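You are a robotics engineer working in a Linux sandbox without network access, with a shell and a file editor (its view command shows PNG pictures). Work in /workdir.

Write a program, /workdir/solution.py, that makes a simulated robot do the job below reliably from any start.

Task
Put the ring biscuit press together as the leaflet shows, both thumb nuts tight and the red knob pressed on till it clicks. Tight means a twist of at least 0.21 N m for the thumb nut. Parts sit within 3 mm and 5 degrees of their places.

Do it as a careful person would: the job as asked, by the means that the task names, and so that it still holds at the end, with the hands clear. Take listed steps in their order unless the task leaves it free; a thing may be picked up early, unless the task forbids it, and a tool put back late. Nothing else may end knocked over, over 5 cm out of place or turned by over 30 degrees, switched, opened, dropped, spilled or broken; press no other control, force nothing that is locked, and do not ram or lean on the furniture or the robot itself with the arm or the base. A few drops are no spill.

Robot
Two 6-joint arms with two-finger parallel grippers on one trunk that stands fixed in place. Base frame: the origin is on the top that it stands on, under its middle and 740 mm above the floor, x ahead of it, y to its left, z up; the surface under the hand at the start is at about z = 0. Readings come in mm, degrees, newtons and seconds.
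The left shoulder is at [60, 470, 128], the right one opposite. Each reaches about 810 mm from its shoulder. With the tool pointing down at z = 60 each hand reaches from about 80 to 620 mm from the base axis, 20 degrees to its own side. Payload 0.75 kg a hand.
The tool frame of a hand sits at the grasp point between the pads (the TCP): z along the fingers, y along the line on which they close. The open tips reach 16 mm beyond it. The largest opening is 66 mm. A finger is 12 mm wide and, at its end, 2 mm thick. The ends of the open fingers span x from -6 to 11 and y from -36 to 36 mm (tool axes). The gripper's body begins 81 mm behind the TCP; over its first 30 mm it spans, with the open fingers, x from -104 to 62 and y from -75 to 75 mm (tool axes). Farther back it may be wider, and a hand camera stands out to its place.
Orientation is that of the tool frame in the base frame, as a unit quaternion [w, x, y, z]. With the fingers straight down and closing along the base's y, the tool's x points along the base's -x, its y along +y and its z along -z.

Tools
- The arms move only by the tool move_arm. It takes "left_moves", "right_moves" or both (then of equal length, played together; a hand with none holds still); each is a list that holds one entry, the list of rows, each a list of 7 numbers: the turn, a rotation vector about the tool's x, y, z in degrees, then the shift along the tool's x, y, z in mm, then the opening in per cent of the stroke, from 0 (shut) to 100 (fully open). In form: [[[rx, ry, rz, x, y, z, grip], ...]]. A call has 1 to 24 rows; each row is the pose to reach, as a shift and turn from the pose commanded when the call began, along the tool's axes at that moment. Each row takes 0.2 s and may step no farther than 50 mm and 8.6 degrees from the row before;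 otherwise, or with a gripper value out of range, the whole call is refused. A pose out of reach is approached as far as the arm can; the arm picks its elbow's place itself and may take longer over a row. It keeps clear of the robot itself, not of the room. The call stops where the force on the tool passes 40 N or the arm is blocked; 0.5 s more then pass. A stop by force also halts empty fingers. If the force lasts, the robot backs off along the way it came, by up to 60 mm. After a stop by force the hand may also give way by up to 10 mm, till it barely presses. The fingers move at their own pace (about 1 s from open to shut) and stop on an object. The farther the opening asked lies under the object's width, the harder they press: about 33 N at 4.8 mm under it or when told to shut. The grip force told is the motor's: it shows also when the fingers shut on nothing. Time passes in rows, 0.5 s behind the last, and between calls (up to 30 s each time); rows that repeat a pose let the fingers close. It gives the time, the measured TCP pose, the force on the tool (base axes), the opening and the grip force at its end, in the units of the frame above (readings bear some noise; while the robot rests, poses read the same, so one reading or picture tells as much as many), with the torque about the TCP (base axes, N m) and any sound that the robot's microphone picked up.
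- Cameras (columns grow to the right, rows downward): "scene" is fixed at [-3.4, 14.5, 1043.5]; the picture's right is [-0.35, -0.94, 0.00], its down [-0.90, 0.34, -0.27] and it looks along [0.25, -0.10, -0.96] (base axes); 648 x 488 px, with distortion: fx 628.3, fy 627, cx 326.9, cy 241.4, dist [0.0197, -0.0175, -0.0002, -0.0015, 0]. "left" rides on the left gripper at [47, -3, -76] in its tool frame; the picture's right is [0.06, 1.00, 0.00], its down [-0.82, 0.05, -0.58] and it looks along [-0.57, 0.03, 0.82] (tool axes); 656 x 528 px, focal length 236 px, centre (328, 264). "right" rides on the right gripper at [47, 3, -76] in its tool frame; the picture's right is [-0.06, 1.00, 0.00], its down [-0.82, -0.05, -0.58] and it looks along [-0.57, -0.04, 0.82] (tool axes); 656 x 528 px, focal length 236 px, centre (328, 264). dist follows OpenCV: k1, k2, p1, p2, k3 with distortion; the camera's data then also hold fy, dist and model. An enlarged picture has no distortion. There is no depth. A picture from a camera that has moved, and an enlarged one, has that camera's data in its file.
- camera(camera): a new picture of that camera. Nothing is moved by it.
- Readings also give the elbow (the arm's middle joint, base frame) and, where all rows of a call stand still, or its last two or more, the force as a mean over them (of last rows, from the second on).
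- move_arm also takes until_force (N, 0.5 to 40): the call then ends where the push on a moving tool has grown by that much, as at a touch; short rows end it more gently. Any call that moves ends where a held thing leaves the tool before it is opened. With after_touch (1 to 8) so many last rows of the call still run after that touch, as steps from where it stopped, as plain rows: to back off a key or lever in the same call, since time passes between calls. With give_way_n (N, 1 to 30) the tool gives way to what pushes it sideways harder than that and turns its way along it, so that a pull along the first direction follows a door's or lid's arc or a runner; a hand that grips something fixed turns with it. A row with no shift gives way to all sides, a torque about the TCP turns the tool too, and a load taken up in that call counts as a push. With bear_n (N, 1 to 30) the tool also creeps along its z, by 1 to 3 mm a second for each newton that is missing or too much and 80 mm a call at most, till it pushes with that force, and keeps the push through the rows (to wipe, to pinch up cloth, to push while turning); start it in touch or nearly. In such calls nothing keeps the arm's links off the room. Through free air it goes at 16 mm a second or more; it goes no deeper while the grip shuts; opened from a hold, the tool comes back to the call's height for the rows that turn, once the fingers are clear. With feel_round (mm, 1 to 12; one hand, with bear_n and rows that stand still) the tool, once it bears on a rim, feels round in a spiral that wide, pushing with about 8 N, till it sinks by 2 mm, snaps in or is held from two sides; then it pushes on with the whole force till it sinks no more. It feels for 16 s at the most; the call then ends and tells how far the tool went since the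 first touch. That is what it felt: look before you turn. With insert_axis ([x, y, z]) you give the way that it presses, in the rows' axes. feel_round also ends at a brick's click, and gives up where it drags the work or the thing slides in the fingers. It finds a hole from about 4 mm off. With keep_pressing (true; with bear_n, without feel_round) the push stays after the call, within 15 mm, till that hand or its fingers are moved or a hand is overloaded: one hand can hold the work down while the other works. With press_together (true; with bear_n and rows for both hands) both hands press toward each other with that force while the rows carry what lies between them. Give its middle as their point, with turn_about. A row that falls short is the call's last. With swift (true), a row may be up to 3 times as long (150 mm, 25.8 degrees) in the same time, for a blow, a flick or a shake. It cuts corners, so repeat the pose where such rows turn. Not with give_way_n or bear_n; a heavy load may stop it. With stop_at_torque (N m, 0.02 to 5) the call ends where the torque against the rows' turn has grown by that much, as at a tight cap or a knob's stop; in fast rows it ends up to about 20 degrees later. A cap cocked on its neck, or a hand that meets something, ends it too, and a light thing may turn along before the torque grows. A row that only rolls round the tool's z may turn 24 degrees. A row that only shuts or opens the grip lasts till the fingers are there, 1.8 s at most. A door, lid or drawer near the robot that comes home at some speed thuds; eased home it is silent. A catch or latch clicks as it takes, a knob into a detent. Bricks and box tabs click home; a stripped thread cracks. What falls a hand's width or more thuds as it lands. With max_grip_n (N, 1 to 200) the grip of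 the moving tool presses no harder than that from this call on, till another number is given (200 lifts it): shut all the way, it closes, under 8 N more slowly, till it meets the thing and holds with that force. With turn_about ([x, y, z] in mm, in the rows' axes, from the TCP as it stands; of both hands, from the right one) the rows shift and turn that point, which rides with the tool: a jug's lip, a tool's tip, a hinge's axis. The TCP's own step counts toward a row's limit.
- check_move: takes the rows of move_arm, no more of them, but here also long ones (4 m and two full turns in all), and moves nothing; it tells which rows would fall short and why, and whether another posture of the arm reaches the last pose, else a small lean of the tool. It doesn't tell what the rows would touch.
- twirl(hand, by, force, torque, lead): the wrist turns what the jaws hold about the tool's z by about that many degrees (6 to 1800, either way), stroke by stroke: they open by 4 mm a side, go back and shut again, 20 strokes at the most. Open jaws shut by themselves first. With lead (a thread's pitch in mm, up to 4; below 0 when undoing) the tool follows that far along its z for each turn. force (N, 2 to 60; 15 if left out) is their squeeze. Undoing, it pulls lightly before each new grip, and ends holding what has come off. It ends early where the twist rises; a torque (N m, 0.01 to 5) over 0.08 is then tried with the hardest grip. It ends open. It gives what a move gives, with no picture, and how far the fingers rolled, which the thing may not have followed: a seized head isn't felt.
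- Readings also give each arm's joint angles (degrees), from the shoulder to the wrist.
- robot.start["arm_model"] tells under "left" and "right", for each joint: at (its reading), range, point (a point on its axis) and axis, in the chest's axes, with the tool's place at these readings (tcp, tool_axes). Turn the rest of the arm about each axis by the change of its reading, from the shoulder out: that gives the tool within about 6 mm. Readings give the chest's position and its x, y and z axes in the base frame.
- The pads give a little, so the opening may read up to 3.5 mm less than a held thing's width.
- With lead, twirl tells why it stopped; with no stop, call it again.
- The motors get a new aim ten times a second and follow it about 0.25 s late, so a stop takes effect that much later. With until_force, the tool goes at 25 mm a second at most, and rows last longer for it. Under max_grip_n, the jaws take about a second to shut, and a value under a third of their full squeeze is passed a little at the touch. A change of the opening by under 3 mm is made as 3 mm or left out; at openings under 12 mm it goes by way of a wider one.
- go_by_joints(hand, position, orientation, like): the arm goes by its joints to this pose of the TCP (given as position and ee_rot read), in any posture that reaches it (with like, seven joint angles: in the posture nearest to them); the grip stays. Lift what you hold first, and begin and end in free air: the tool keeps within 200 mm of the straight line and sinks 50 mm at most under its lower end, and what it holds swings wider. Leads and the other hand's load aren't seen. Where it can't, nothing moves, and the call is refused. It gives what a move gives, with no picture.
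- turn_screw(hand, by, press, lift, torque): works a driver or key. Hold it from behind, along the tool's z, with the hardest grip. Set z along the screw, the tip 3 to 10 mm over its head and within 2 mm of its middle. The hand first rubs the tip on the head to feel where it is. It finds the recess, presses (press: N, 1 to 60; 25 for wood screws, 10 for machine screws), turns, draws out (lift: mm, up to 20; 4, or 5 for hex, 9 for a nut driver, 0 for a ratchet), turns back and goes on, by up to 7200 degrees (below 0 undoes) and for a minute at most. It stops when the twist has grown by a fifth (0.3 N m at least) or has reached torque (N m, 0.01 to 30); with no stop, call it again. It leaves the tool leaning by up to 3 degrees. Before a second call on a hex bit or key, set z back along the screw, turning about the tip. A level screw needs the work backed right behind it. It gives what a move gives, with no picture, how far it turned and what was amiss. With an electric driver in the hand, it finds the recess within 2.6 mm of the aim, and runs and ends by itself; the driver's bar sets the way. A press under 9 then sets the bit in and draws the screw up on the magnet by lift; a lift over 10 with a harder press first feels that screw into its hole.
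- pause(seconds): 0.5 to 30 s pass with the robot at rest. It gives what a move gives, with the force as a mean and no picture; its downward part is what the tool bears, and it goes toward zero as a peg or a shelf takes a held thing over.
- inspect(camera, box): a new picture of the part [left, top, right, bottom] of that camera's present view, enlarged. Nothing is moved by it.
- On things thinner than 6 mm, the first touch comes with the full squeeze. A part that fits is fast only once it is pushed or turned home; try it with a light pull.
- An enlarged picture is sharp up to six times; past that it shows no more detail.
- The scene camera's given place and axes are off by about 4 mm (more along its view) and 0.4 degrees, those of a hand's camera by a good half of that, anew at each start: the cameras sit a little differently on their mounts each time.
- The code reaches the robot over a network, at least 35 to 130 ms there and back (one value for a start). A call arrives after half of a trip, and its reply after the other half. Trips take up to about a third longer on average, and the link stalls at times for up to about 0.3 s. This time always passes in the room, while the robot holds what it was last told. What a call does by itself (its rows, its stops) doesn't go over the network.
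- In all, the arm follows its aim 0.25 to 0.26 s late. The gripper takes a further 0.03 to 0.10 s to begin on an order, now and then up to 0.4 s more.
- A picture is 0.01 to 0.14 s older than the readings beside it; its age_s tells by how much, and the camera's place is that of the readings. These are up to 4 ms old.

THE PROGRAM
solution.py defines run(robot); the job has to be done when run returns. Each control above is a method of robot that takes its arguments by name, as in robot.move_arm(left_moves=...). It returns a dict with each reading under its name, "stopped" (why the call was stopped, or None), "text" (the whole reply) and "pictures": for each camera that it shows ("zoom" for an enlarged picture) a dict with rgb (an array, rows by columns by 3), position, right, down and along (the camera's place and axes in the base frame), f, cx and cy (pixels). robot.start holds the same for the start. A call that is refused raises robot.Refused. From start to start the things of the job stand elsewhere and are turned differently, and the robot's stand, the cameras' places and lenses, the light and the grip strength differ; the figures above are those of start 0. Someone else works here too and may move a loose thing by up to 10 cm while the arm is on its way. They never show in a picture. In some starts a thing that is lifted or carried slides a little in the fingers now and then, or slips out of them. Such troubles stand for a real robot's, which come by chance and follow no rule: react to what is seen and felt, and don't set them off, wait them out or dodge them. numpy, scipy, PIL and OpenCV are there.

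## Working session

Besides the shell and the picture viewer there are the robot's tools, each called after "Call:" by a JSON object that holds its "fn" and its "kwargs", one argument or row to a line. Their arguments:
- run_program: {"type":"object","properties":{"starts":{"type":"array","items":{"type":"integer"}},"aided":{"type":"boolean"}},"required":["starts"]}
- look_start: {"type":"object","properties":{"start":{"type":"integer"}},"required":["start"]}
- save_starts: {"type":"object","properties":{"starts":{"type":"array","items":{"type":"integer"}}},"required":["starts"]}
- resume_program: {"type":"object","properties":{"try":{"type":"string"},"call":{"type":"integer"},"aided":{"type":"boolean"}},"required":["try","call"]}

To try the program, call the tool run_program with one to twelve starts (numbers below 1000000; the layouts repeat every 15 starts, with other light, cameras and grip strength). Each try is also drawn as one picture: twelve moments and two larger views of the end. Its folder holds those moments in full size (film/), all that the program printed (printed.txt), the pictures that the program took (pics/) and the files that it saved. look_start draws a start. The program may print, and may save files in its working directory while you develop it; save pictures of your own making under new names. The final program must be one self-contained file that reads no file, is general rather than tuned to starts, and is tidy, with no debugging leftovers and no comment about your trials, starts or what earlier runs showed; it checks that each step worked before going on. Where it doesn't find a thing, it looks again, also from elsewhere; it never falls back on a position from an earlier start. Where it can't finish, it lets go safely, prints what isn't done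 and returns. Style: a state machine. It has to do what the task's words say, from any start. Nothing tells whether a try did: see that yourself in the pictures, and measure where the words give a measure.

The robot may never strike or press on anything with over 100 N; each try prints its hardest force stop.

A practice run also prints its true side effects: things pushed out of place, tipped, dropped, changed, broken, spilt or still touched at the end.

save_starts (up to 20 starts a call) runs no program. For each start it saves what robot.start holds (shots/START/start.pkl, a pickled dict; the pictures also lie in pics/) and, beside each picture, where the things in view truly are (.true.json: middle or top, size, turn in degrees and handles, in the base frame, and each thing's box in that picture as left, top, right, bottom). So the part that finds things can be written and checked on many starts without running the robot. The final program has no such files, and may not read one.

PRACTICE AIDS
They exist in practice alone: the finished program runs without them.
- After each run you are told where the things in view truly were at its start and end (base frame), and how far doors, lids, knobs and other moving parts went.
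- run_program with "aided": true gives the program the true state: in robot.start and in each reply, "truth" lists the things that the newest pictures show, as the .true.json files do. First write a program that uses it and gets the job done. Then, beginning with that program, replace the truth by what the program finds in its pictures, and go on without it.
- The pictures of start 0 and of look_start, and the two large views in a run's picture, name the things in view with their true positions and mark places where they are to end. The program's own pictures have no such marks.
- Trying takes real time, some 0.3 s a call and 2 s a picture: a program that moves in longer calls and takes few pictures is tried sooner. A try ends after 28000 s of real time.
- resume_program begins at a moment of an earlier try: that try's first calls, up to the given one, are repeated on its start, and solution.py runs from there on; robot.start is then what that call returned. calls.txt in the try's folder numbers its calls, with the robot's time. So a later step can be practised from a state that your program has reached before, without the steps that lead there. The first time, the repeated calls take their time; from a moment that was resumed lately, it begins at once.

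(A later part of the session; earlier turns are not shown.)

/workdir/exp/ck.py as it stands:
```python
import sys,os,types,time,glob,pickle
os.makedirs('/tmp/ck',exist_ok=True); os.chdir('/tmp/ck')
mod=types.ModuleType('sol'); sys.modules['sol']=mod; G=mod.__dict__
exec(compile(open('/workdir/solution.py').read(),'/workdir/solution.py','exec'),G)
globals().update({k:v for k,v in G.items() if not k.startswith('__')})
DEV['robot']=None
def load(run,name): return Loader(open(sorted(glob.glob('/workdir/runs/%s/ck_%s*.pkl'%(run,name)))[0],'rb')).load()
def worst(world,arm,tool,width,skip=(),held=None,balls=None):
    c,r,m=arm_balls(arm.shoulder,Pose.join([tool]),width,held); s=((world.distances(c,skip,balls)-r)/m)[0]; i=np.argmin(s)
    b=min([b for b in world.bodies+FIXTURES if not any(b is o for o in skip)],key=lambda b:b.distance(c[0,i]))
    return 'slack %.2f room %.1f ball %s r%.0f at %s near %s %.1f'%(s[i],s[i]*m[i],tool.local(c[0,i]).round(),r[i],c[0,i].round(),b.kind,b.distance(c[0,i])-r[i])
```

```bash
cd /workdir && cat src/x_job.py | sed -n 1,340p
```

```text
# ---------------------------------------------------------------- the job

STOCK = [('leaflet', 1), ('board', 2), ('knob', 1), ('cup', 1), ('yoke', 1), ('bridge', 1), ('dish', 1), ('plunger', 1),
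         ('sleeve', 2), ('die', 1), ('nut', 2), ('barrel', 1)]
STATIONS = np.array([(x, y * side, 20) for x, y in ((300, 250), (470, 280), (140, 170), (280, 480), (400, 40))
                     for side in (1, -1)])
RECEIVERS = {'cup': 'yoke', 'die': 'cup', 'barrel': 'cup', 'plunger': 'barrel', 'bridge': 'plunger', 'knob': 'plunger'}
SEEN = 0.42  # the least share of the stand's edges that has to agree with a picture
FREE_TURN = NUT_TRAVEL / PITCH * 360 + 60  # how far a nut runs before it can meet the bridge
TIGHT = 0.21 + 0.07  # N m: the twist that is asked for, and the wrist's friction on top of it
PATIENCE = 6  # troubles at one step
FAULTS = (Trouble, ValueError, IndexError, np.linalg.LinAlgError, cv2.error)


class Job:
    """The state machine. Each state is a method that returns the next one."""

    def __init__(self, robot):
        self.rig, self.world = Rig(robot), World()
        self.done, self.troubles, self.shunned, self.stations = [], Counter(), [], []
        self.step, self.picks, self.turned = LEAFLET_ORDER[0], Counter(), Counter()
        self.arm = self.grip = self.target = self.turning = None
        self.fall, self.gates, self.attempts, self.twists, self.rescues = 0.0, [], 0, [], 0

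    def run(self):
        state = self.rise
        while state:
            try:
                state = state()
            except FAULTS as trouble:
                print('Trouble at the %s: %s' % (self.step[0], trouble))
                self.troubles[self.step] += 1
                state = self.recover if self.troubles[self.step] <= PATIENCE + 4 else self.finish

    # ------------------------------------------------------------ moving and looking

    def go(self, arm, pose):
        """Move a hand by a clear way; if there is none, the other hand makes way first."""
        try:
            path = route(self.world, arm, pose)
        except Trouble:
            self.park(self.rig.other(arm))
            path = route(self.world, arm, pose)
        arm.drive(path)

    def park(self, arm):
        side = np.sign(arm.shoulder[1])
        pose = Pose(tool_rotation(-80 * side, 20), (290, 420 * side, 300))
        if max(arm.pose.gap(pose)) > 25:
            arm.drive(route(self.world, arm, pose))

    def park_both(self):
        """Park the higher hand first; a hand that finds no way out is first drawn back and up a little."""
        for arm in sorted(self.rig.arms, key=lambda arm: -arm.pose.p[2]):
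            try:
                self.park(arm)
            except Trouble:
                arm.line(arm.pose.shifted(30 * Z - 30 * arm.pose.axis))
        for arm in self.rig.arms:
            self.park(arm)

    def is_clear(self, arm, busy):
        return self.world.slack(arm, Pose.join([arm.pose]), OPEN, balls=busy)[0] > 2

    def make_room(self, poses):
        """Park the idle hand if it is where the working hand is to go."""
        idle = self.rig.other(self.arm)
        if not self.is_clear(idle, space_of(self.arm, Pose.join(poses))):
            self.park(idle)

    def watch(self, point, poses):
        """Bring the idle hand to where it sees a point from the side, clear of poses that the working hand takes."""
        idle, tool = self.rig.other(self.arm), self.arm.pose
        busy, ahead = space_of(self.arm, Pose.join([tool, *poses])), unit(flat(tool.axis - 0.3 * tool.R[:, 0]))

        def cost_of(sights):
            return 4 * (unit(flat(sights)) @ ahead) ** 2 + ((angle(sights, -Z) - 65) / 20) ** 2

        camera = self.rig.camera(idle)
        across, down, depth = camera.local(point)
        in_view = 0 < depth < 400 and -0.9 < down / depth < -0.2 and abs(across / depth) < 0.6
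        if not (in_view and cost_of(point - camera.p) < 1.5 and self.is_clear(idle, busy)):
            with suppress(Trouble):
                idle.drive(route(self.world, idle, plan_look(self.world, idle, point, 270, cost_of, busy)))

    def anchor(self, arm, view, others=()):
        """Learn from the press in a picture where the hand's camera truly was; tells whether it could."""
        press = self.world.press
        doubt = arm.model.expected(arm.q, press[0].middle)
        for leeway in (0, within((12, 12, 1), (0.3, 0.3, 4))):
            fit = locate([view], press, [*others, *self.world.loose], doubt + leeway)
            if fit.score > SEEN and fit.count > 60:
                arm.model.learn(arm.q, fit)
                view.camera, view.screens = self.rig.camera(arm), self.rig.screens(arm)
                return True
        return False

    def press_views(self, points, others=()):
        """Pictures round some points from the hands that see the press, and from one whose load hides it."""
        marks = np.vstack([self.world.stand.pose([(-POST_X, 0, 190), (POST_X, 0, 190), (0, 0, 30)]), points])
        arms = sorted(self.rig.arms, key=lambda arm: arm is not self.arm)
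        views = [self.rig.snap(arm, None if arm is self.arm else marks, 20) for arm in arms]
        anchored = [self.anchor(arm, view, others) for arm, view in zip(arms, views)]
        if not any(anchored):
            raise Trouble('the stand is not seen')
        return [view for arm, view, sure in zip(arms, views, anchored) if sure or arm.held]

    # ------------------------------------------------------------ states: finding the things

    def rise(self):
        for arm in self.rig.arms:
            way = Z + unit(flat(arm.shoulder - arm.pose.p))
            arm.line(arm.pose.shifted(way * max(300 - arm.pose.p[2], 0)), pace=25)
        return self.survey

    def survey(self):
        """Look over the table from the scene's camera and from both hands, parked at its sides."""
        rig, world = self.rig, self.world
        if self.troubles[self.step] > PATIENCE:
            return self.finish
        self.arm, self.rescues = None, 0
        self.park_both()
        scene = rig.overview()
        hands = [rig.snap(arm, box((60, 560), np.sign(arm.shoulder[1]) * np.array([-60, 440]), (0, 60)), grain=0.85)
                 for arm in rig.arms]
        if not self.find_stand([scene]) and not world.stand and not self.find_stand(hands):
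            self.stations = self.stations or list(STATIONS)
            for arm in rig.arms:
                x, y, _ = self.stations.pop(0)
                self.go(arm, Pose(tool_rotation(0, 10), (x, np.sign(y) * np.clip(abs(y), 200, 420), 340)))
            if not self.find_stand([rig.overview()]):
                raise Trouble('the stand is not found')
            return self.survey
        for arm, view in zip(rig.arms, hands):
            if not self.anchor(arm, view):
                self.look_at(arm, world.stand.middle)
        self.take_stock([scene, *hands])
        self.stations = [ghost.middle for ghost in world.ghosts[-1:]] + list(STATIONS)
        return self.audit if self.picks else self.search

    def audit(self):
        """See whether trouble has unseated the last part, or has left the next one on the press."""
        world, name = self.world, self.step[0]
        if self.done and not self.turned[self.done[-1]]:
            last = self.done[-1]
            part = world.placed.pop(last)
            if not self.judge(last, part.pose):
                world.placed[last] = part
            if last not in world.placed:
                self.done.pop()
        if self.turned[self.step] < 360 and (world.placed.pop(self.step, None) or self.missing(name)):
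            self.judge(self.step, seat_goal(world, self.step).poses[0])
        return self.search

    def find_stand(self, views):
        """Find the stand, and let what is on it follow if it has been moved."""
        world, found = self.world, None
        if world.stand:
            fit = locate(views, world.press, world.loose, within((15, 15, 2), (0.3, 0.3, 5)))
            found = Find(views[0], world.stand, World(), fit) if fit.score > SEEN else None
        if not found:
            found = find(views, 'stand', World())
            if not found or found.quality < 0.3:
                return False
        pose = found.grounded(world).pose
        world.stand = world.stand or Body('stand', pose)
        if world.stand.pose.R[:, 0] @ pose.R[:, 0] < 0:
            pose = pose @ Pose(about(Z, 180))
        if max(world.stand.pose.gap(pose)) > 3:
            motion = pose @ world.stand.pose.inv()
            for body in world.press:
                body.pose = motion @ body.pose
        return True

    def look_at(self, arm, point):
        """Look down on a place from well above it."""
        pose = plan_look(self.world, arm, point, 360, lambda sights: ((angle(sights, -Z) - 25) / 20) ** 2,
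                         space_of(self.rig.other(arm)))
        self.go(arm, pose)
        view = self.rig.snap(arm, point[None], 220, grain=0.85)
        self.anchor(arm, view)
        return view

    def missing(self, kind):
        return dict(STOCK)[kind] - sum(body.kind == kind for body in self.world.bodies)

    def take_stock(self, views):
        """Forget the things that the pictures do not bear out, and search them for those that are missing."""
        world = self.world
        for kind, _ in STOCK:
            store = world.loose if kind in KINDS else world.others
            for body in [body for body in store if body.kind == kind]:
                store.remove(body)
                found = weigh(views, body, world, within((5, 5, 3), 3 if kind in KINDS else (0.4, 0.4, 2)))
                if found.gain > -0.5:
                    store.append(found.grounded(world) if found.quality > 0.55 else body)
        for kind, _ in STOCK:
            for _ in range(self.missing(kind)):
                found = find(views, kind, world)
                if not found or found.gain < 0.6:
                    break
                (world.loose if kind in KINDS else world.others).append(found.grounded(world))

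    def search(self):
        """As long as a thing is missing, look from one more place."""
        if not any(self.missing(kind) for kind, _ in STOCK) or not self.stations:
            return self.choose
        point = self.stations.pop(0)
        arm = min(self.rig.arms, key=lambda arm: norm(arm.shoulder - point))
        with suppress(Trouble):
            self.park(self.rig.other(arm))
            view = self.look_at(arm, point)
            self.take_stock([view, self.rig.overview()])
        return self.search

    # ------------------------------------------------------------ states: taking a part

    def choose(self):
        """Take up the leaflet's next step: plan to bring its part, or first to put down what hinders that."""
        world, arms = self.world, self.rig.arms
        if len(self.done) == len(LEAFLET_ORDER):
            return self.finish
        self.step = LEAFLET_ORDER[len(self.done)]
        name, goal = self.step[0], seat_goal(world, self.step)
        if self.step in world.placed:
            return {'nut': self.reach_nut, 'knob': self.press_knob}.get(name, self.tick_off)
        parts = [body for body in world.loose if body.kind == name]
        parts.sort(key=lambda body: norm(body.middle - goal.poses.p[0]))
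        self.picks[self.step] += 1
        if not parts or self.picks[self.step] > 14:
            raise Trouble('it is not found, or not to be had')
        plans = [partial(plan_aside, part=body) for body in world.loose if body.kind != name and world.on_stand(body)]
        plans += [partial(plan, part=part, goal=goal) for plan in (plan_grip, plan_aside) for part in parts]
        plans += [partial(plan_clearing, part=parts[0])]
        self.grip = next(filter(None, (plan(world, arms, shunned=self.shunned) for plan in plans)), None)
        if not self.grip:
            print('No way to take the %s is seen: it is looked for again from close by.' % name)
            world.loose.remove(parts[0])
            world.ghosts.append(parts[0])
            self.stations.insert(0, parts[0].middle)
            return self.search
        self.arm = self.grip.arm
        return self.reach

    def tick_off(self):
        self.done.append(self.step)
        self.shunned = []
        return self.choose

    def reach(self):
        """Bring the open hand before the part."""
        arm, grip = self.arm, self.grip
        before = grip.pick.shifted(-APPROACH * grip.pick.axis)
        self.make_room([before, grip.pick])
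        arm.opening = gape(grip.part.kind, 16)
        self.shunned.append(grip.pick)
        self.go(arm, before)
        self.shunned.pop()
        return self.inspect_part

    def inspect_part(self):
        """See the part from close by, since it may lie otherwise than it seemed, or have been moved."""
        arm, grip, world, part = self.arm, self.grip, self.world, self.grip.part
        whole, close = self.rig.snap(arm), self.rig.snap(arm, corners(part), 15)
        world.loose.remove(part)
        found = weigh([close], part, world, within((8, 8, 4), 5))
        if found.quality < 0.75:
            other = find([whole], part.kind, world, part.middle, 140)
            if other and not alike(other.body, found.body):
                other = weigh([self.rig.snap(arm, corners(other.body), 15)], other.body, world, within((3, 3, 4), 5))
                found = max(found, other, key=lambda each: each.gain - 1e3 * (each.quality < 0.35))
        if found.quality < 0.35:
            world.ghosts.append(part)
            self.shunned.append(grip.pick)
            raise Trouble('the %s is not where it seemed to be' % part.kind)
        old, part.pose = part.at(part.pose), twin(found.body, part)
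        world.loose.append(part)
        tilt = angle(old.pose.axis, part.pose.axis)
        if KINDS[part.kind].plate:
            motion = part.pose @ old.pose.inv()
        else:
            motion = Pose().turned(swing(old.pose.axis, part.pose.axis), old.middle).shifted(part.middle - old.middle)
        grip.pick = motion @ grip.pick
        rise = sunk(part, world) * Z
        if tilt > 12 or old.pose.gap(motion @ old.pose)[1] > 12 or norm(part.middle - old.middle) > 22 \
                or not np.isfinite(pick_crowding(world, arm, part, grip.pick.shifted(rise + Z))):
            part.pose = part.pose.shifted(rise)
            return self.choose
        return self.grasp

    def grasp(self):
        arm, grip, world, part = self.arm, self.grip, self.world, self.grip.part
        self.shunned.append(grip.pick)
        arm.settle(grip.pick.shifted(-25 * grip.pick.axis), tries=1)
        arm.line(grip.pick.shifted(-3 * grip.pick.axis), pace=9)
        arm.line(grip.pick)
        arm.grip(0)
        if not arm.spans(part.kind):
            arm.grip(gape(part.kind, 16))
            arm.line(grip.pick.shifted(-APPROACH * grip.pick.axis))
            raise Trouble('the fingers did not close on the %s' % part.kind)
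        planned = arm.pose.inv() @ grip.pick
        arm.held = part.at((planned @ grip.in_hand).shifted(-Y * planned(PAD)[1]))
        world.loose.remove(part)
        if part.kind == 'sleeve' and abs(part.pose.axis[2]) > 0.99 and 48 < part.middle[2] < 56:
            world.others.append(Body('peg', Pose(p=flat(part.middle) + 6 * Z)))
        return self.lift

    def lift(self):
        """Lift the part straight up, off the posts if it is on them."""
        arm, load = self.arm, self.arm.load
        kind, height = KINDS[load.kind], APPROACH
        if self.world.on_stand(load) and load.pose.p[2] > kind.seat - 5:
            height = max(height, kind.seat + kind.gates[0] + HOVER - load.pose.p[2])
        if arm.line(arm.pose.shifted(Z * height)) or not arm.holding:
            raise Trouble('the %s did not come up' % load.kind)
        return self.check_hold

    def check_hold(self):
        """See how the part sits in the fingers before it is carried."""
        self.see_load()
        self.attempts = 0
        return self.carry

    def see_load(self, views=None):
        """Fit the held part in pictures. It may have slid down between the pads, or swung about them."""
        arm, others = self.arm, self.world.bodies
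        views = views or [self.rig.snap(arm, np.vstack([corners(arm.load), corners(arm.load) - 20 * Z]), 15)]
        tool, across, load = arm.pose, arm.pose.R[:, 1], arm.load
        pads = tool([(3, side * arm.width / 2, z) for side in (1, -1) for z in (-8, 3, 14)])
        slides = [Pose(p=slide * (across * across[2] - Z)) for slide in range(7, 50, 7)]
        slides = [slide for slide in slides if load.moved(slide).distance(pads).min() < 7]
        fit = locate(views, [load], others, within(2.5, 5), tool(PAD))
        fit = relocate(views, load, others, within((4, 2, 4), (3, 7, 3), tool.R), slides, fit)
        swings = [Pose().turned(about(across, turn), tool(PAD)) for turn in range(-135, 136, 15)]
        to_end = load.pose.local(tool(PAD))[2] + 4 - load.shape.high[2]
        for slide in (0, to_end) if KINDS[load.kind].slide else (0,):
            if fit.score < 0.55:
                guesses = [swung @ Pose(p=slide * load.pose.axis) for swung in swings]
                fit = relocate(views, load, others, within((7, 2, 7), (4, 9, 4), tool.R), guesses, fit)
```

```bash
cd /workdir && cat src/x_job.py | sed -n 340,660p
```

```text
                fit = relocate(views, load, others, within((7, 2, 7), (4, 9, 4), tool.R), guesses, fit)
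        if fit.score < 0.36:
            raise Trouble('the %s is not seen in the hand' % load.kind)
        arm.held = load.moved(tool.inv() @ fit.motion)

    # ------------------------------------------------------------ states: putting it in place

    def tool_for(self, height, offset=0 * Z):
        """The tool's pose that holds the part at a height over its target."""
        return self.target.shifted(Z * height + offset) @ self.arm.held.pose.inv()

    def height(self):
        return self.arm.load.pose.p[2] - self.target.p[2]

    def dangles(self):
        """Whether a long part has slid so far that it hangs by its very end."""
        held = self.arm.held
        return KINDS[held.kind].slide > 0 and held.pose.local(PAD)[2] > held.shape.high[2] - 2

    def carry(self):
        """Bring the part over its place. If it is held lower than planned, it may be let go a little early."""
        arm, goal, kind = self.arm, self.grip.goal, KINDS[self.arm.held.kind]
        for early in (0, 3):
            hold = arm.held.pose.inv().shifted(early * Z)
            put = plan_put(self.world, arm, arm.load, goal, hold)
            if put:
                break
        if not put or (goal.seat and self.dangles()):
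            return self.set_aside
        self.target = put[0]
        self.fall = put_crowding(self.world, arm, arm.load, goal, self.target, hold)[1]
        tops = self.tool_for(goal.heights[-1] + 3).shifted(np.outer([1, 0.5, 0], goal.seat * kind.slide * Z))
        highest = next((top for top in tops if np.isfinite(posture_cost(arm, top))), tops[-1])
        lowest = self.tool_for(self.fall)
        way = [lowest, highest, lowest.shifted(-45 * lowest.axis)]
        self.make_room(way)
        self.go(arm, highest)
        if not goal.seat:
            return self.put_down
        self.watch(self.target.p + Z * goal.heights[-1], way)
        self.gates = kind.gates
        return self.align

    def set_aside(self):
        """Find a place on the table for the part as it is held; failing that, take it back to where it was."""
        arm, grip = self.arm, self.grip
        for goal in table_goals(self.world, arm.load):
            if plan_put(self.world, arm, arm.load, goal, arm.held.pose.inv()):
                grip.goal = goal
                return self.carry
        self.target = resting(arm.held.moved(grip.pick), self.world)
        self.go(arm, self.tool_for(APPROACH))
        return self.put_down

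    def put_down(self):
        arm = self.arm
        with suppress(Trouble):
            self.see_load()
        arm.line(self.tool_for(7))
        arm.line(self.tool_for(-2.5), pace=4, free=False)
        self.world.loose.append(arm.load.at(Pose(arm.load.pose.R, flat(arm.load.pose.p) + Z * self.target.p[2])))
        self.let_go(-45 * arm.pose.axis)
        return self.survey if self.rescues else self.choose

    def let_go(self, away):
        arm, name = self.arm, self.arm.held.kind
        arm.held = None
        arm.grip(gape(name, 8))
        arm.line(arm.pose.shifted(away), pace=15)

    def receiver(self):
        return self.world.placed.get((RECEIVERS.get(self.step[0]), 0))

    def align(self):
        """See from both hands how the part sits in the fingers and where its way in lies."""
        arm, world, receiver = self.arm, self.world, self.receiver()
        views = self.press_views(np.vstack([corners(arm.load), self.target.p + Z * self.gates[0]]), [arm.load])
        self.see_load(views)
        if receiver:
            others = [body for body in world.bodies if body is not receiver] + [arm.load]
            found = refine(views, [receiver], others, within((0.7, 0.7, 0.3), 0.4), receiver.middle)
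            receiver.pose = found.motion @ receiver.pose
        begun = len(self.gates) < len(KINDS[self.step[0]].gates)
        if angle(arm.load.pose.axis, Z) > 12 or (self.dangles() and not begun):
            if self.attempts > 3 or begun:
                raise Trouble('it has turned in the fingers')
            self.attempts += 1
            return self.carry
        if not KINDS[self.step[0]].plate:
            self.target = Pose(swing(arm.load.pose.axis, Z) @ arm.load.pose.R, self.target.p)
        return self.insert

    def lower(self, height):
        """Lower the part by short stages, so that it is never pushed hard; tells whether it got to a height."""
        stage = self.height()
        while stage > height:
            stage = max(self.height() - 12, height)
            if self.arm.line(self.tool_for(stage), pace=6, free=False) or self.height() > stage + 7.5:
                return False
        return True

    def pass_gate(self, gate, offset):
        """Line the part up just over a hole or a post and lower it with a light push; stir it if it catches."""
        arm, plate = self.arm, KINDS[self.step[0]].plate
        points = [(-POST_X, 0, 0), (POST_X, 0, 0)] if plate else [(0, 0, 0)]
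        for above in (6, 4.5, 3.5, 3, 2.5):
            arm.line(self.tool_for(gate + above, offset))
            if norm(flat(arm.load.pose(points) - self.target(points) - offset)).max() < 1.1 - above / 8:
                break
        below = max(gate - 7, -3)
        pushing = self.tool_for(below, offset)
        stopped = arm.line(pushing, pace=4, free=False)
        for width in (1.3, 2.6)[:1 + self.attempts]:
            if stopped or self.height() < max(below, 0) + 3:
                break
            phases = np.arange(22) * 45.0
            sizes = width * np.sin(np.linspace(0.3, np.pi, 22)) ** 0.5
            turns = about(Z, plate * np.degrees(sizes / POST_X) * 0.6 * level(phases * 0.6)[:, 1])
            stirring = pushing.turned(turns, self.target.p).shifted(level(phases) * sizes[:, None])
            stopped = arm.follow(stirring, free=False)
        if not arm.holding:
            raise Trouble('it has left the fingers')
        return self.height() < max(below, 0) + 3

    def insert(self):
        """Lower the part through its gates and onto its seat, and let go there."""
        arm, receiver, kind = self.arm, self.receiver(), KINDS[self.step[0]]
        self.rig.sounds = ''
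        for gate in self.gates:
            first = gate == kind.gates[0]
            offset = flat(receiver.pose(Z * receiver.shape.high[2]) - self.target.p) if receiver and first else 0 * Z
            if not (first or self.lower(gate + 12)) or not self.pass_gate(gate, offset):
                return self.back_out
        if self.height() > self.fall + 1 and not self.lower(self.fall - 2):
            return self.back_out
        self.let_go(Z * (POST_TOP + 25 - arm.pose.p[2]) if kind.plate else -45 * arm.pose.axis)
        return self.verify

    def back_out(self):
        """The part has caught: raise it over the gate that it has to pass."""
        self.attempts, gates = self.attempts + 1, KINDS[self.step[0]].gates
        if self.attempts > 4:
            raise Trouble('it does not go in')
        self.gates = [gate for gate in gates if gate < self.height() + 6] or gates
        self.arm.line(self.tool_for(max(self.gates[0] + 6, self.height() + 3)))
        return self.align

    def verify(self):
        if not self.judge(self.step, self.target):
            raise Trouble('it is not seen in its place')
        return self.choose

    def judge(self, step, seat):
        """Look for a step's part on and over its seat, and tell whether it is seen.
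        On its seat it counts as placed; otherwise it counts as loose, to be taken again."""
        world, part = self.world, Body(step[0], seat)
        rises = [Pose(p=Z * rise) for rise in np.arange(-3, KINDS[part.kind].gates[0] + 10, 9)]
        views = self.press_views(np.vstack([corners(part), corners(part) + rises[-1].p]), [part])
        fit = locate(views, [part], world.bodies, within(1.5, 1.5))
        if fit.score < 0.58:
            other = relocate(views, part, world.bodies, within(5, 10), rises, fit)
            in_colour = max(Find(view, part, world, other).quality for view in views)
            if (other.worth if part.kind == 'plunger' else in_colour) > 0.54:
                fit = other
        if fit.score < 0.47:
            return False
        errors = np.abs(change_of(fit.motion, part.middle)) - 1.5 * np.sqrt(np.diag(fit.doubt))
        part.pose = fit.motion @ part.pose
        if np.any(errors[:5] > (2.6, 2.6, 3 if part.pose.p[2] > seat.p[2] else 8, 3.2, 3.2)):
            world.loose.append(part)
        else:
            world.placed[step] = part
        return True

    # ------------------------------------------------------------ states: the nuts and the knob

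    def reach_nut(self):
        """Bring a hand round the nut, at the beginning of its swing."""
        nut = self.world.placed[self.step]
        point = seat_goal(self.world, self.step).poses.p[0] + 12.5 * Z
        self.turning = turning = plan_turning(self.world, self.rig.arms, nut, point)
        self.arm = arm = turning.arm
        above, swings = turning.tools(0) @ turning.DRAWN_BACK, turning.tools(np.linspace(0, turning.arc, 6))
        self.make_room([above, swings])
        arm.opening, self.twists = turning.GAPE, []
        self.go(arm, above)
        self.watch(point, [swings])
        self.anchor(arm, self.rig.snap(arm))
        arm.line(turning.tools(0, self.nut_drop()))
        return self.spin

    def nut_drop(self, turn=0):
        return np.minimum((self.turned[self.step] + turn) / 360 * PITCH, NUT_TRAVEL)

    def twist(self):
        """The twist that the nut takes from the hand, the wrist's friction included."""
        return self.arm.torque @ self.arm.pose.axis / self.arm.pose.axis[2]

    def swing_hand(self, turns, drops, opening):
        """Open or shut the fingers, then swing the hand quickly about the nut."""
        arm = self.arm
        commands = arm.commands(arm.model.joints(self.turning.tools(turns, drops)))[0]
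        stopped = arm.send(Pose.join([arm.sent, commands]), opening, swift=True)
        if stopped or (opening == 0 and not arm.spans('nut')):
            raise Trouble('the hand lost its hold on it: %s' % stopped)

    def swing_back(self, turn):
        """Let go of the nut and swing back in an arch, so that the fingertips cannot catch the bridge."""
        turns = np.linspace(turn, 0, int(turn / 24) + 2)
        self.swing_hand(np.array([turn, *turns, 0]), self.nut_drop() - np.append(np.full(len(turns) + 1, 9), 0),
                        self.turning.GAPE)

    def spin(self):
        """Run the nut down its thread by one quick stroke."""
        self.arm.settle(self.turning.tools(0, self.nut_drop()), within=2.5, tries=2)
        arc = min(self.turning.arc, FREE_TURN - self.turned[self.step])
        if arc < 30:
            return self.tighten
        turns = np.linspace(0, arc, int(arc / 24) + 2)[1:]
        self.swing_hand(turns, self.nut_drop(turns), 0)
        self.turned[self.step] = FREE_TURN if self.twist() > 0.22 else self.turned[self.step] + arc
        self.swing_back(arc)
        return self.spin

    def tighten(self):
        """Turn the nut on in small steps, till its twist has twice been read as tight."""
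        arm, turn = self.arm, 0.0
        arm.grip(0)
        while sum(twist > TIGHT for twist in self.twists) < 2 and sum(twist > 0.16 for twist in self.twists) < 10:
            stride = 8 if max(self.twists[-3:], default=0) > 0.13 else 22
            if turn + stride > self.turning.arc:
                self.turned[self.step] += turn
                self.swing_back(turn)
                if self.turned[self.step] > FREE_TURN + 1500:
                    raise Trouble('it does not come tight')
                return self.spin
            turn += stride
            stopped = arm.follow(self.turning.tools(turn - stride * np.array([2, 1, 0]) / 3, NUT_TRAVEL), free=False)
            if stopped or not arm.spans('nut'):
                raise Trouble('the hand lost its hold on it: %s' % stopped)
            self.twists.append(self.twist())
        arm.grip(self.turning.GAPE)
        arm.line(self.turning.tools(turn) @ Turning.DRAWN_BACK)
        return self.check_nut

    def check_nut(self):
        """The nut has to be down on the bridge, and to have taken enough twist."""
        nut, seat = self.world.placed.pop(self.step), seat_goal(self.world, self.step).poses[0]
        nut.pose = seat.shifted(-NUT_TRAVEL * Z)
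        fit = locate(self.press_views(corners(nut), [nut]), [nut], self.world.bodies, within((0.7, 0.7, 3), 1))
        self.world.placed[self.step] = nut
        gap = change_of(fit.motion, nut.middle)[2]
        if max(self.twists) < TIGHT - 0.03 or (fit.score > 0.5 and gap > 3):
            self.turned[self.step] = FREE_TURN - max(gap - 1.5, 0) / PITCH * 360
            raise Trouble('it is not tight')
        print('A nut is tight: the twist was read as %.2f N m.' % max(self.twists))
        return self.tick_off

    def press_knob(self):
        """Push on the knob with the shut fingertips, ever harder, till it is heard to snap on."""
        knob = self.world.placed[self.step]
        if 'snap' not in self.rig.sounds:
            arm, touch = plan_push(self.world, self.rig.arms, knob, knob.pose(Z * knob.shape.high[2]))
            self.arm = arm
            self.make_room([touch])
            arm.opening = 0
            self.go(arm, touch.shifted(25 * Z))
            self.anchor(arm, self.rig.snap(arm))
            arm.settle(touch.shifted(7 * Z), within=2, tries=2)
            for depth in np.arange(2, 45, 4.0):
                stopped = arm.follow(touch.shifted(np.outer([2 - depth, -depth], Z)), free=False, hold=2)
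                if stopped or 'snap' in self.rig.sounds or arm.force[2] > 33:
                    break
            arm.line(touch.shifted(35 * Z), free=False)
        if 'snap' not in self.rig.sounds:
            raise Trouble('it did not click')
        return self.tick_off

    # ------------------------------------------------------------ states: trouble and the end

    def recover(self):
        """Put down what is still held, and look afresh."""
        arm = self.arm
        if arm and arm.holding:
            self.rescues += 1
            if self.rescues > 3:
                return self.abandon
            if self.rescues == 2 or self.world.on_stand(arm.load):
                self.lift()
            return self.set_aside
        if arm and (arm.held or arm.opening == 0):
            arm.grip(gape(arm.held.kind, 8) if arm.held else Turning.GAPE)
            arm.held = None
        for arm in self.rig.arms:
            arm.opening = OPEN if arm.pose.p[2] > 260 else arm.opening
        return self.survey

    def abandon(self):
        """The part cannot be brought anywhere: lower it gently right where it is, and let go when it rests."""
        self.target = resting(self.arm.load, self.world)
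        self.lower(0)
        self.let_go(-45 * self.arm.pose.axis)
        return self.survey

    def finish(self):
        """Take the hands clear and tell what is left undone."""
        with suppress(*FAULTS):
            self.park_both()
        undone = [name for name, _ in LEAFLET_ORDER[len(self.done):]]
        print('Not done: %s.' % ', '.join(undone) if undone else 'The press is put together.')
```

```bash
cd /workdir && cat exp/fits.py; ls runs/033_start104 | head -80; grep -i knob runs/033_start*/log.txt | grep -i -E "score|fit" | head -60
```

```text
# helpers to replay saved fits
exec(open('/workdir/exp/ck.py').read())
G['DEV']['quiet']=1
def unbare(d):
    rgb=cv2.imdecode(d['jpg'],cv2.IMREAD_COLOR); valid=cv2.imdecode(d['valid'],0)
    S=[Body('finger',Pose(s[0],s[1]),Hull(s[2],beyond=-10)) if len(s)==3 else Balls(*s) for s in d['screens']]
    v=View(rgb,Pose(d['R'],d['p']),d['f'],d['c'],S+[b for b in FIXTURES if b.distance(d['p'])>60],valid); v.who=d['who']; v.tag=d['tag']; return v
def loadfit(path):
    d=pickle.load(open(path,'rb')); mk=lambda B:[Body(k,Pose(R,p)) for k,R,p in B]
    V=[unbare(v) for v in d['views']]; B=mk(d['bodies']); O=mk(d['others'])
    if any(o.kind=='stand' for o in O) is False: pass
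    return types.SimpleNamespace(views=V,bodies=B,others=O,motion=Pose(*d['motion']),score=d['score'],a=d['a'])
def world_of(O):
    w=World()
    for i,b in enumerate(O):
        if b.kind=='stand': w.stand=b
        elif b.kind not in KINDS: w.others.append(b)
        elif w.stand and w.on_stand(b) and angle(b.pose.axis,Z)<4 and abs(b.pose.p[2]-KINDS[b.kind].seat)<9: w.placed[(b.kind,i)]=b
        else: w.loose.append(b)
    return w
calls.txt
ck_002_survey.pkl
ck_021_choose.pkl
ck_031_carry.pkl
ck_033_align.pkl
ck_042_choose.pkl
ck_051_carry.pkl
ck_056_align.pkl
ck_070_align.pkl
ck_085_choose.pkl
ck_094_carry.pkl
ck_098_align.pkl
ck_107_choose.pkl
ck_117_carry.pkl
ck_119_align.pkl
ck_133_choose.pkl
ck_142_carry.pkl
ck_144_align.pkl
ck_161_choose.pkl
ck_170_carry.pkl
ck_172_align.pkl
ck_188_choose.pkl
ck_197_carry.pkl
ck_200_align.pkl
ck_212_align.pkl
ck_231_choose.pkl
ck_240_carry.pkl
ck_242_align.pkl
ck_265_choose.pkl
ck_274_carry.pkl
ck_275_align.pkl
ck_300_choose.pkl
ck_309_carry.pkl
ck_311_align.pkl
ck_319_align.pkl
ck_331_choose.pkl
ck_331_reach_nut.pkl
ck_356_tighten.pkl
ck_368_tighten.pkl
ck_378_choose.pkl
ck_387_carry.pkl
ck_390_align.pkl
ck_403_choose.pkl
ck_403_reach_nut.pkl
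ck_426_tighten.pkl
ck_437_choose.pkl
ck_447_carry.pkl
ck_451_align.pkl
ck_465_choose.pkl
ck_465_press_knob.pkl
ck_474_choose.pkl
ctl.pkl
f002_survey_stand.jpg
f002_survey_stand.pkl
f003_survey_stand.jpg
f003_survey_stand.pkl
f005_inspect_part_dish.jpg
f005_inspect_part_dish.pkl
f006_check_hold_dish.jpg
f006_check_hold_dish.pkl
f007_align_dish.jpg
f007_align_dish.pkl
f007_align_stand.jpg
f007_align_stand.pkl
f008_align_stand.jpg
f008_align_stand.pkl
f009_verify_dish.jpg
f009_verify_dish.pkl
f009_verify_stand.jpg
f009_verify_stand.pkl
f010_verify_stand.jpg
f010_verify_stand.pkl
f012_inspect_part_yoke.jpg
f012_inspect_part_yoke.pkl
f013_check_hold_yoke.jpg
f013_check_hold_yoke.pkl
f014_align_stand.jpg
f014_align_stand.pkl
f014_align_yoke.jpg
f014_align_yoke.pkl
runs/033_start102/log.txt:[423 783s 1978]   fit f091_inspect_part_knob ['right'] score 0.68 n 249 shift [-0.77  0.    0.19] turn [-0.36  0.41  0.  ] sd [0.08 0.16 0.23 0.3  0.44 5.  ]
runs/033_start102/log.txt:[429 792s 1990]   fit f092_check_hold_knob ['right'] score 0.67 n 202 shift [ 0.22  0.55 -0.5 ] turn [-0.35 -0.09  0.  ] sd [0.08 0.14 0.17 0.26 0.35 5.  ]
runs/033_start102/log.txt:[429 792s 1990]   fit f092_check_hold_knob ['right'] score 0.67 n 202 shift [0.25 0.54 6.47] turn [-0.33 -0.08  0.  ] sd [0.07 0.14 0.17 0.26 0.35 3.  ]
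runs/033_start102/log.txt:[429 792s 1991]   fit f092_check_hold_knob ['right'] score 0.66 n 202 shift [ 0.27  0.56 13.44] turn [-0.31 -0.08  0.  ] sd [0.07 0.15 0.17 0.26 0.35 3.  ]
runs/033_start102/log.txt:[433 803s 2007]   fit f093_align_knob ['right', 'left'] score 0.56 n 141 shift [ 0.06 -0.6   0.47] turn [ 0.57  1.   -0.02] sd [0.23 0.2  0.26 0.73 1.07 5.  ]
runs/033_start102/log.txt:[433 803s 2007]   fit f093_align_knob ['right', 'left'] score 0.55 n 141 shift [ 0.01 -0.52  7.35] turn [ 0.3   0.73 -0.01] sd [0.25 0.24 0.27 0.82 1.08 3.  ]
runs/033_start102/log.txt:[433 803s 2007]   fit f093_align_knob ['right', 'left'] score 0.53 n 140 shift [ 0.28 -0.65 13.94] turn [-0.89  0.11 -0.  ] sd [0.28 0.23 0.29 0.86 1.12 3.  ]
runs/033_start102/log.txt:[442 814s 2027]   fit f095_verify_knob ['right', 'left'] score 0.67 n 196 shift [ 0.31 -0.08  0.53] turn [0.19 0.51 0.  ] sd [0.27 0.17 0.22 0.73 0.69 1.5 ]
runs/033_start102/log.txt:[445 824s 2036]   fit f097_press_knob_stand ['left'] score 0.71 n 430 shift [ 0.57 -0.08 -0.64] turn [ 0.01 -0.26 -0.06] sd [0.2  0.38 0.54 0.18 0.12 0.16]
runs/033_start103/log.txt:[477 907s 2154]   fit f100_inspect_part_knob ['right'] score 0.57 n 241 shift [ 6.11  1.42 -1.44] turn [ 1.24  0.73 -0.01] sd [0.29 0.09 0.23 0.37 0.34 5.  ]
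runs/033_start103/log.txt:[478 907s 2157]   fit f101_inspect_part_knob ['right'] score 0.53 n 280 shift [-7.16  1.07  5.21] turn [ 2.41  2.42 -0.02] sd [0.26 0.09 0.21 0.31 0.28 5.  ]
runs/033_start103/log.txt:[484 916s 2166]   fit f102_check_hold_knob ['right'] score 0.65 n 218 shift [-0.27 -0.07  0.23] turn [0.49 0.35 0.  ] sd [0.19 0.11 0.15 0.24 0.27 5.  ]
runs/033_start103/log.txt:[484 916s 2166]   fit f102_check_hold_knob ['right'] score 0.65 n 218 shift [-0.24 -0.12  7.17] turn [ 0.5   0.38 -0.  ] sd [0.2  0.08 0.16 0.23 0.27 3.  ]
runs/033_start103/log.txt:[484 916s 2166]   fit f102_check_hold_knob ['right'] score 0.62 n 219 shift [-0.04 -0.26 13.96] turn [ 0.51  0.52 -0.  ] sd [0.2  0.08 0.15 0.22 0.27 3.  ]
runs/033_start103/log.txt:[489 932s 2184]   fit f103_align_knob ['right', 'left'] score 0.60 n 126 shift [ 0.48  0.71 -0.75] turn [-0.01 -0.04  0.01] sd [0.35 0.42 0.32 0.71 0.76 5.  ]
runs/033_start103/log.txt:[489 932s 2185]   fit f103_align_knob ['right', 'left'] score 0.59 n 125 shift [0.54 0.92 6.12] turn [ 0.11 -0.1   0.  ] sd [0.34 0.42 0.32 0.7  0.77 3.  ]
runs/033_start103/log.txt:[489 932s 2185]   fit f103_align_knob ['right', 'left'] score 0.58 n 126 shift [ 0.55  1.07 13.03] turn [ 0.14 -0.1   0.  ] sd [0.35 0.43 0.33 0.7  0.78 3.  ]
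runs/033_start103/log.txt:[500 946s 2205]   fit f105_verify_knob ['right', 'left'] score 0.58 n 189 shift [-0.57 -0.92  1.48] turn [ 0.16  0.25 -0.  ] sd [0.35 0.19 0.3  0.79 0.72 1.5 ]
runs/033_start103/log.txt:[500 946s 2206]   fit f105_verify_knob ['right', 'left'] score 0.57 n 189 shift [-0.78 -0.99  4.56] turn [0.16 0.46 0.  ] sd [ 0.33  0.19  0.3   0.88  0.8  10.  ]
runs/033_start103/log.txt:[500 946s 2206]   fit f105_verify_knob ['right', 'left'] score 0.58 n 189 shift [-0.84 -0.93 -4.28] turn [ 0.29  0.11 -0.  ] sd [ 0.33  0.19  0.3   0.89  0.81 10.  ]
runs/033_start103/log.txt:[500 946s 2207]   fit f105_verify_knob ['right', 'left'] score 0.56 n 190 shift [ -0.97  -0.93 -13.11] turn [-0.03  0.01  0.  ] sd [ 0.35  0.19  0.31  0.88  0.81 10.  ]
runs/033_start103/log.txt:[503 957s 2217]   fit f107_press_knob_stand ['left'] score 0.63 n 392 shift [ 0.12  0.32 -0.29] turn [0.05 0.01 0.08] sd [0.42 0.22 0.72 0.12 0.22 0.19]
runs/033_start104/log.txt:[441 793s 2010]   fit f094_inspect_part_knob ['right'] score 0.37 n 406 shift [ 2.09  4.63 -2.58] turn [-0.34 -0.02 -1.91] sd [0.07 0.1  0.28 4.87 0.82 0.88]
runs/033_start104/log.txt:[447 802s 2021]   fit f095_check_hold_knob ['right'] score 0.37 n 470 shift [-1.52 -0.07  1.62] turn [0.27 1.72 0.01] sd [0.05 0.12 0.2  4.83 0.78 1.05]
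runs/033_start104/log.txt:[447 802s 2021]   fit f095_check_hold_knob ['right'] score 0.36 n 468 shift [-1.92 -1.9   7.93] turn [0.34 1.69 0.39] sd [0.04 0.11 0.21 2.9  0.48 0.68]
runs/033_start104/log.txt:[447 802s 2022]   fit f095_check_hold_knob ['right'] score 0.34 n 466 shift [-2.32 -3.22 13.79] turn [0.4  1.94 0.49] sd [0.04 0.09 0.22 2.9  0.48 0.69]
runs/033_start104/log.txt:[447 802s 2022]   fit f095_check_hold_knob ['right'] score 0.35 n 417 shift [-4.28 -0.38  9.33] turn [0.38 1.84 0.5 ] sd [0.06 0.16 0.37 2.91 0.49 0.7 ]
runs/033_start104/log.txt:[447 802s 2023]   fit f095_check_hold_knob ['right'] score 0.19 n 231 shift [-10.01   0.52   4.66] turn [ 2.32 14.63  3.4 ] sd [0.09 0.19 0.45 1.91 1.11 3.7 ]
runs/033_start104/log.txt:[447 802s 2023]   fit f095_check_hold_knob ['right'] score 0.21 n 218 shift [-8.48  0.74  2.55] turn [0.52 2.95 0.72] sd [0.07 0.18 0.43 1.95 1.3  3.76]
runs/033_start104/log.txt:[447 802s 2024]   fit f095_check_hold_knob ['right'] score 0.19 n 215 shift [-7.53  0.63  2.65] turn [-1.48 -9.32 -2.26] sd [0.09 0.21 0.48 1.97 1.53 3.78]
runs/033_start104/log.txt:[447 802s 2024]   fit f095_check_hold_knob ['right'] score 0.20 n 137 shift [-7.3   1.17 -0.77] turn [ 0.18  0.04 -0.01] sd [0.32 0.31 0.88 3.43 5.07 4.07]
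runs/033_start104/log.txt:[447 802s 2025]   fit f095_check_hold_knob ['right'] score 0.24 n 177 shift [-6.45  2.59  0.95] turn [-1.98 -8.01 -1.95] sd [0.08 0.18 0.35 3.04 1.48 3.8 ]
runs/033_start104/log.txt:[447 802s 2025]   fit f095_check_hold_knob ['right'] score 0.20 n 264 shift [-5.   -1.31  7.59] turn [0.86 3.29 0.67] sd [0.05 0.16 0.26 2.65 1.29 2.86]
runs/033_start104/log.txt:[447 802s 2026]   fit f095_check_hold_knob ['right'] score 0.27 n 306 shift [-2.29 -2.04  8.93] turn [0.34 6.79 3.6 ] sd [0.05 0.09 0.25 3.42 1.05 1.83]
runs/033_start104/log.txt:[447 802s 2026]   fit f095_check_hold_knob ['right'] score 0.25 n 300 shift [ 1.23  1.53 -3.3 ] turn [ 2.02 10.15  2.88] sd [0.11 0.16 0.41 3.85 1.02 0.69]
runs/033_start104/log.txt:[447 802s 2026]   fit f095_check_hold_knob ['right'] score 0.33 n 386 shift [-1.25 -0.44  3.06] turn [ 3.18 15.94  3.56] sd [0.05 0.09 0.19 3.87 0.66 0.87]
runs/033_start104/log.txt:[447 802s 2027]   fit f095_check_hold_knob ['right'] score 0.34 n 384 shift [-1.5  -0.55  1.98] turn [0.3  1.64 0.27] sd [0.05 0.1  0.18 3.87 0.64 0.86]
runs/033_start104/log.txt:[447 802s 2027]   fit f095_check_hold_knob ['right'] score 0.38 n 470 shift [-1.95  0.29  0.77] turn [ -2.67 -12.54  -3.64] sd [0.04 0.09 0.19 3.87 0.64 0.86]
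runs/033_start104/log.txt:[447 802s 2028]   fit f095_check_hold_knob ['right'] score 0.33 n 478 shift [-2.53  0.6   0.78] turn [ -5.6  -26.78  -7.27] sd [0.05 0.09 0.22 3.87 0.64 0.85]
runs/033_start104/log.txt:[447 802s 2028]   fit f095_check_hold_knob ['right'] score 0.17 n 372 shift [ -5.73   3.63 -10.85] turn [-1.15 -3.53 -1.26] sd [0.09 0.16 0.33 2.64 0.53 3.07]
runs/033_start104/log.txt:[447 802s 2029]   fit f095_check_hold_knob ['right'] score 0.16 n 436 shift [-7.78  2.11 -3.28] turn [4.36 5.55 2.41] sd [0.08 0.13 0.31 1.22 1.06 3.73]
runs/033_start104/log.txt:[447 802s 2029]   fit f095_check_hold_knob ['right'] score 0.15 n 354 shift [-7.71  3.35 -0.57] turn [ 0.41 15.59  4.24] sd [0.06 0.14 0.26 0.91 0.99 3.85]
runs/033_start104/log.txt:[447 802s 2029]   fit f095_check_hold_knob ['right'] score 0.18 n 407 shift [-8.96  3.07  0.73] turn [-2.57  2.54  1.16] sd [0.06 0.14 0.25 0.94 0.96 3.84]
runs/033_start104/log.txt:[447 802s 2030]   fit f095_check_hold_knob ['right'] score 0.19 n 410 shift [-10.19   1.83   0.54] turn [  0.66 -12.96  -4.02] sd [0.05 0.14 0.25 0.84 1.36 3.74]
runs/033_start104/log.txt:[447 802s 2030]   fit f095_check_hold_knob ['right'] score 0.19 n 407 shift [-10.94   2.59   1.78] turn [-10.72 -26.06  -5.25] sd [0.06 0.14 0.25 0.96 0.79 3.89]
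runs/033_start104/log.txt:[447 802s 2030]   fit f095_check_hold_knob ['right'] score 0.12 n 432 shift [-12.59   3.26  -1.75] turn [0.72 3.62 0.95] sd [0.08 0.16 0.38 3.28 1.25 2.06]
runs/033_start104/log.txt:[453 826s 2060]   fit f096_align_knob ['right', 'left'] score 0.55 n 206 shift [ 0.24 -0.95  0.68] turn [ 1.63  1.33 -0.09] sd [0.29 0.37 0.18 0.63 0.75 4.99]
runs/033_start104/log.txt:[453 826s 2061]   fit f096_align_knob ['right', 'left'] score 0.55 n 207 shift [ 0.11 -0.78  7.6 ] turn [ 1.63  1.34 -0.01] sd [0.22 0.33 0.16 0.62 0.74 3.  ]
runs/033_start104/log.txt:[453 826s 2063]   fit f096_align_knob ['right', 'left'] score 0.30 n 205 shift [ 5.98 -5.89 -7.46] turn [-1.84 -0.29 -1.18] sd [0.26 0.38 0.22 2.13 2.34 2.87]
runs/033_start104/log.txt:[453 826s 2064]   fit f096_align_knob ['right', 'left'] score 0.26 n 186 shift [ 3.72 -4.8  -9.78] turn [-6.74 -6.23 -0.97] sd [0.38 0.52 0.24 2.82 2.99 2.37]
runs/033_start104/log.txt:[453 826s 2066]   fit f096_align_knob ['right', 'left'] score 0.31 n 193 shift [ 3.7  -3.51 -8.22] turn [-3.35 -3.59  0.86] sd [0.28 0.39 0.2  2.99 2.9  1.71]
runs/033_start104/log.txt:[453 826s 2067]   fit f096_align_knob ['right', 'left'] score 0.33 n 198 shift [ 2.54 -2.02 -6.69] turn [ 2.84  2.87 -0.41] sd [0.28 0.39 0.2  2.92 2.85 1.52]
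runs/033_start104/log.txt:[453 826s 2068]   fit f096_align_knob ['right', 'left'] score 0.27 n 222 shift [ 4.15 -4.98 -5.9 ] turn [-0.12 -0.44 -0.8 ] sd [0.28 0.39 0.19 2.83 2.82 1.71]
runs/033_start104/log.txt:[453 826s 2068]   fit f096_align_knob ['right', 'left'] score 0.29 n 193 shift [ 3.15 -5.22 -4.57] turn [-1.71 -3.07 -1.43] sd [0.32 0.49 0.18 2.53 2.52 2.75]
runs/033_start104/log.txt:[453 826s 2069]   fit f096_align_knob ['right', 'left'] score 0.32 n 189 shift [ 3.33 -4.79 -1.92] turn [-1.73 -2.06 -0.19] sd [0.34 0.4  0.19 2.08 2.01 3.08]
runs/033_start104/log.txt:[453 826s 2070]   fit f096_align_knob ['right', 'left'] score 0.52 n 209 shift [ 3.1  -2.21  1.33] turn [-17.65 -18.14   0.04] sd [0.23 0.26 0.13 0.65 0.82 3.99]
runs/033_start104/log.txt:[453 826s 2070]   fit f096_align_knob ['right', 'left'] score 0.55 n 210 shift [ 1.36 -2.06  1.2 ] turn [-8.14 -8.62  0.01] sd [0.23 0.33 0.16 0.58 0.81 4.  ]
runs/033_start104/log.txt:[453 826s 2071]   fit f096_align_knob ['right', 'left'] score 0.54 n 207 shift [ 0.47 -0.23  0.88] turn [ 2.13  1.89 -0.01] sd [0.29 0.38 0.16 0.6  0.69 4.  ]
runs/033_start104/log.txt:[453 826s 2071]   fit f096_align_knob ['right', 'left'] score 0.55 n 207 shift [-1.02  0.32 -0.18] turn [12.18 11.88 -0.05] sd [0.22 0.33 0.17 0.63 0.74 4.  ]
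runs/033_start104/log.txt:[453 826s 2073]   fit f096_align_knob ['right', 'left'] score 0.34 n 284 shift [ 7.14 -4.99 -9.53] turn [10.72 10.17  0.1 ] sd [0.26 0.29 0.14 0.97 1.04 3.85]
```

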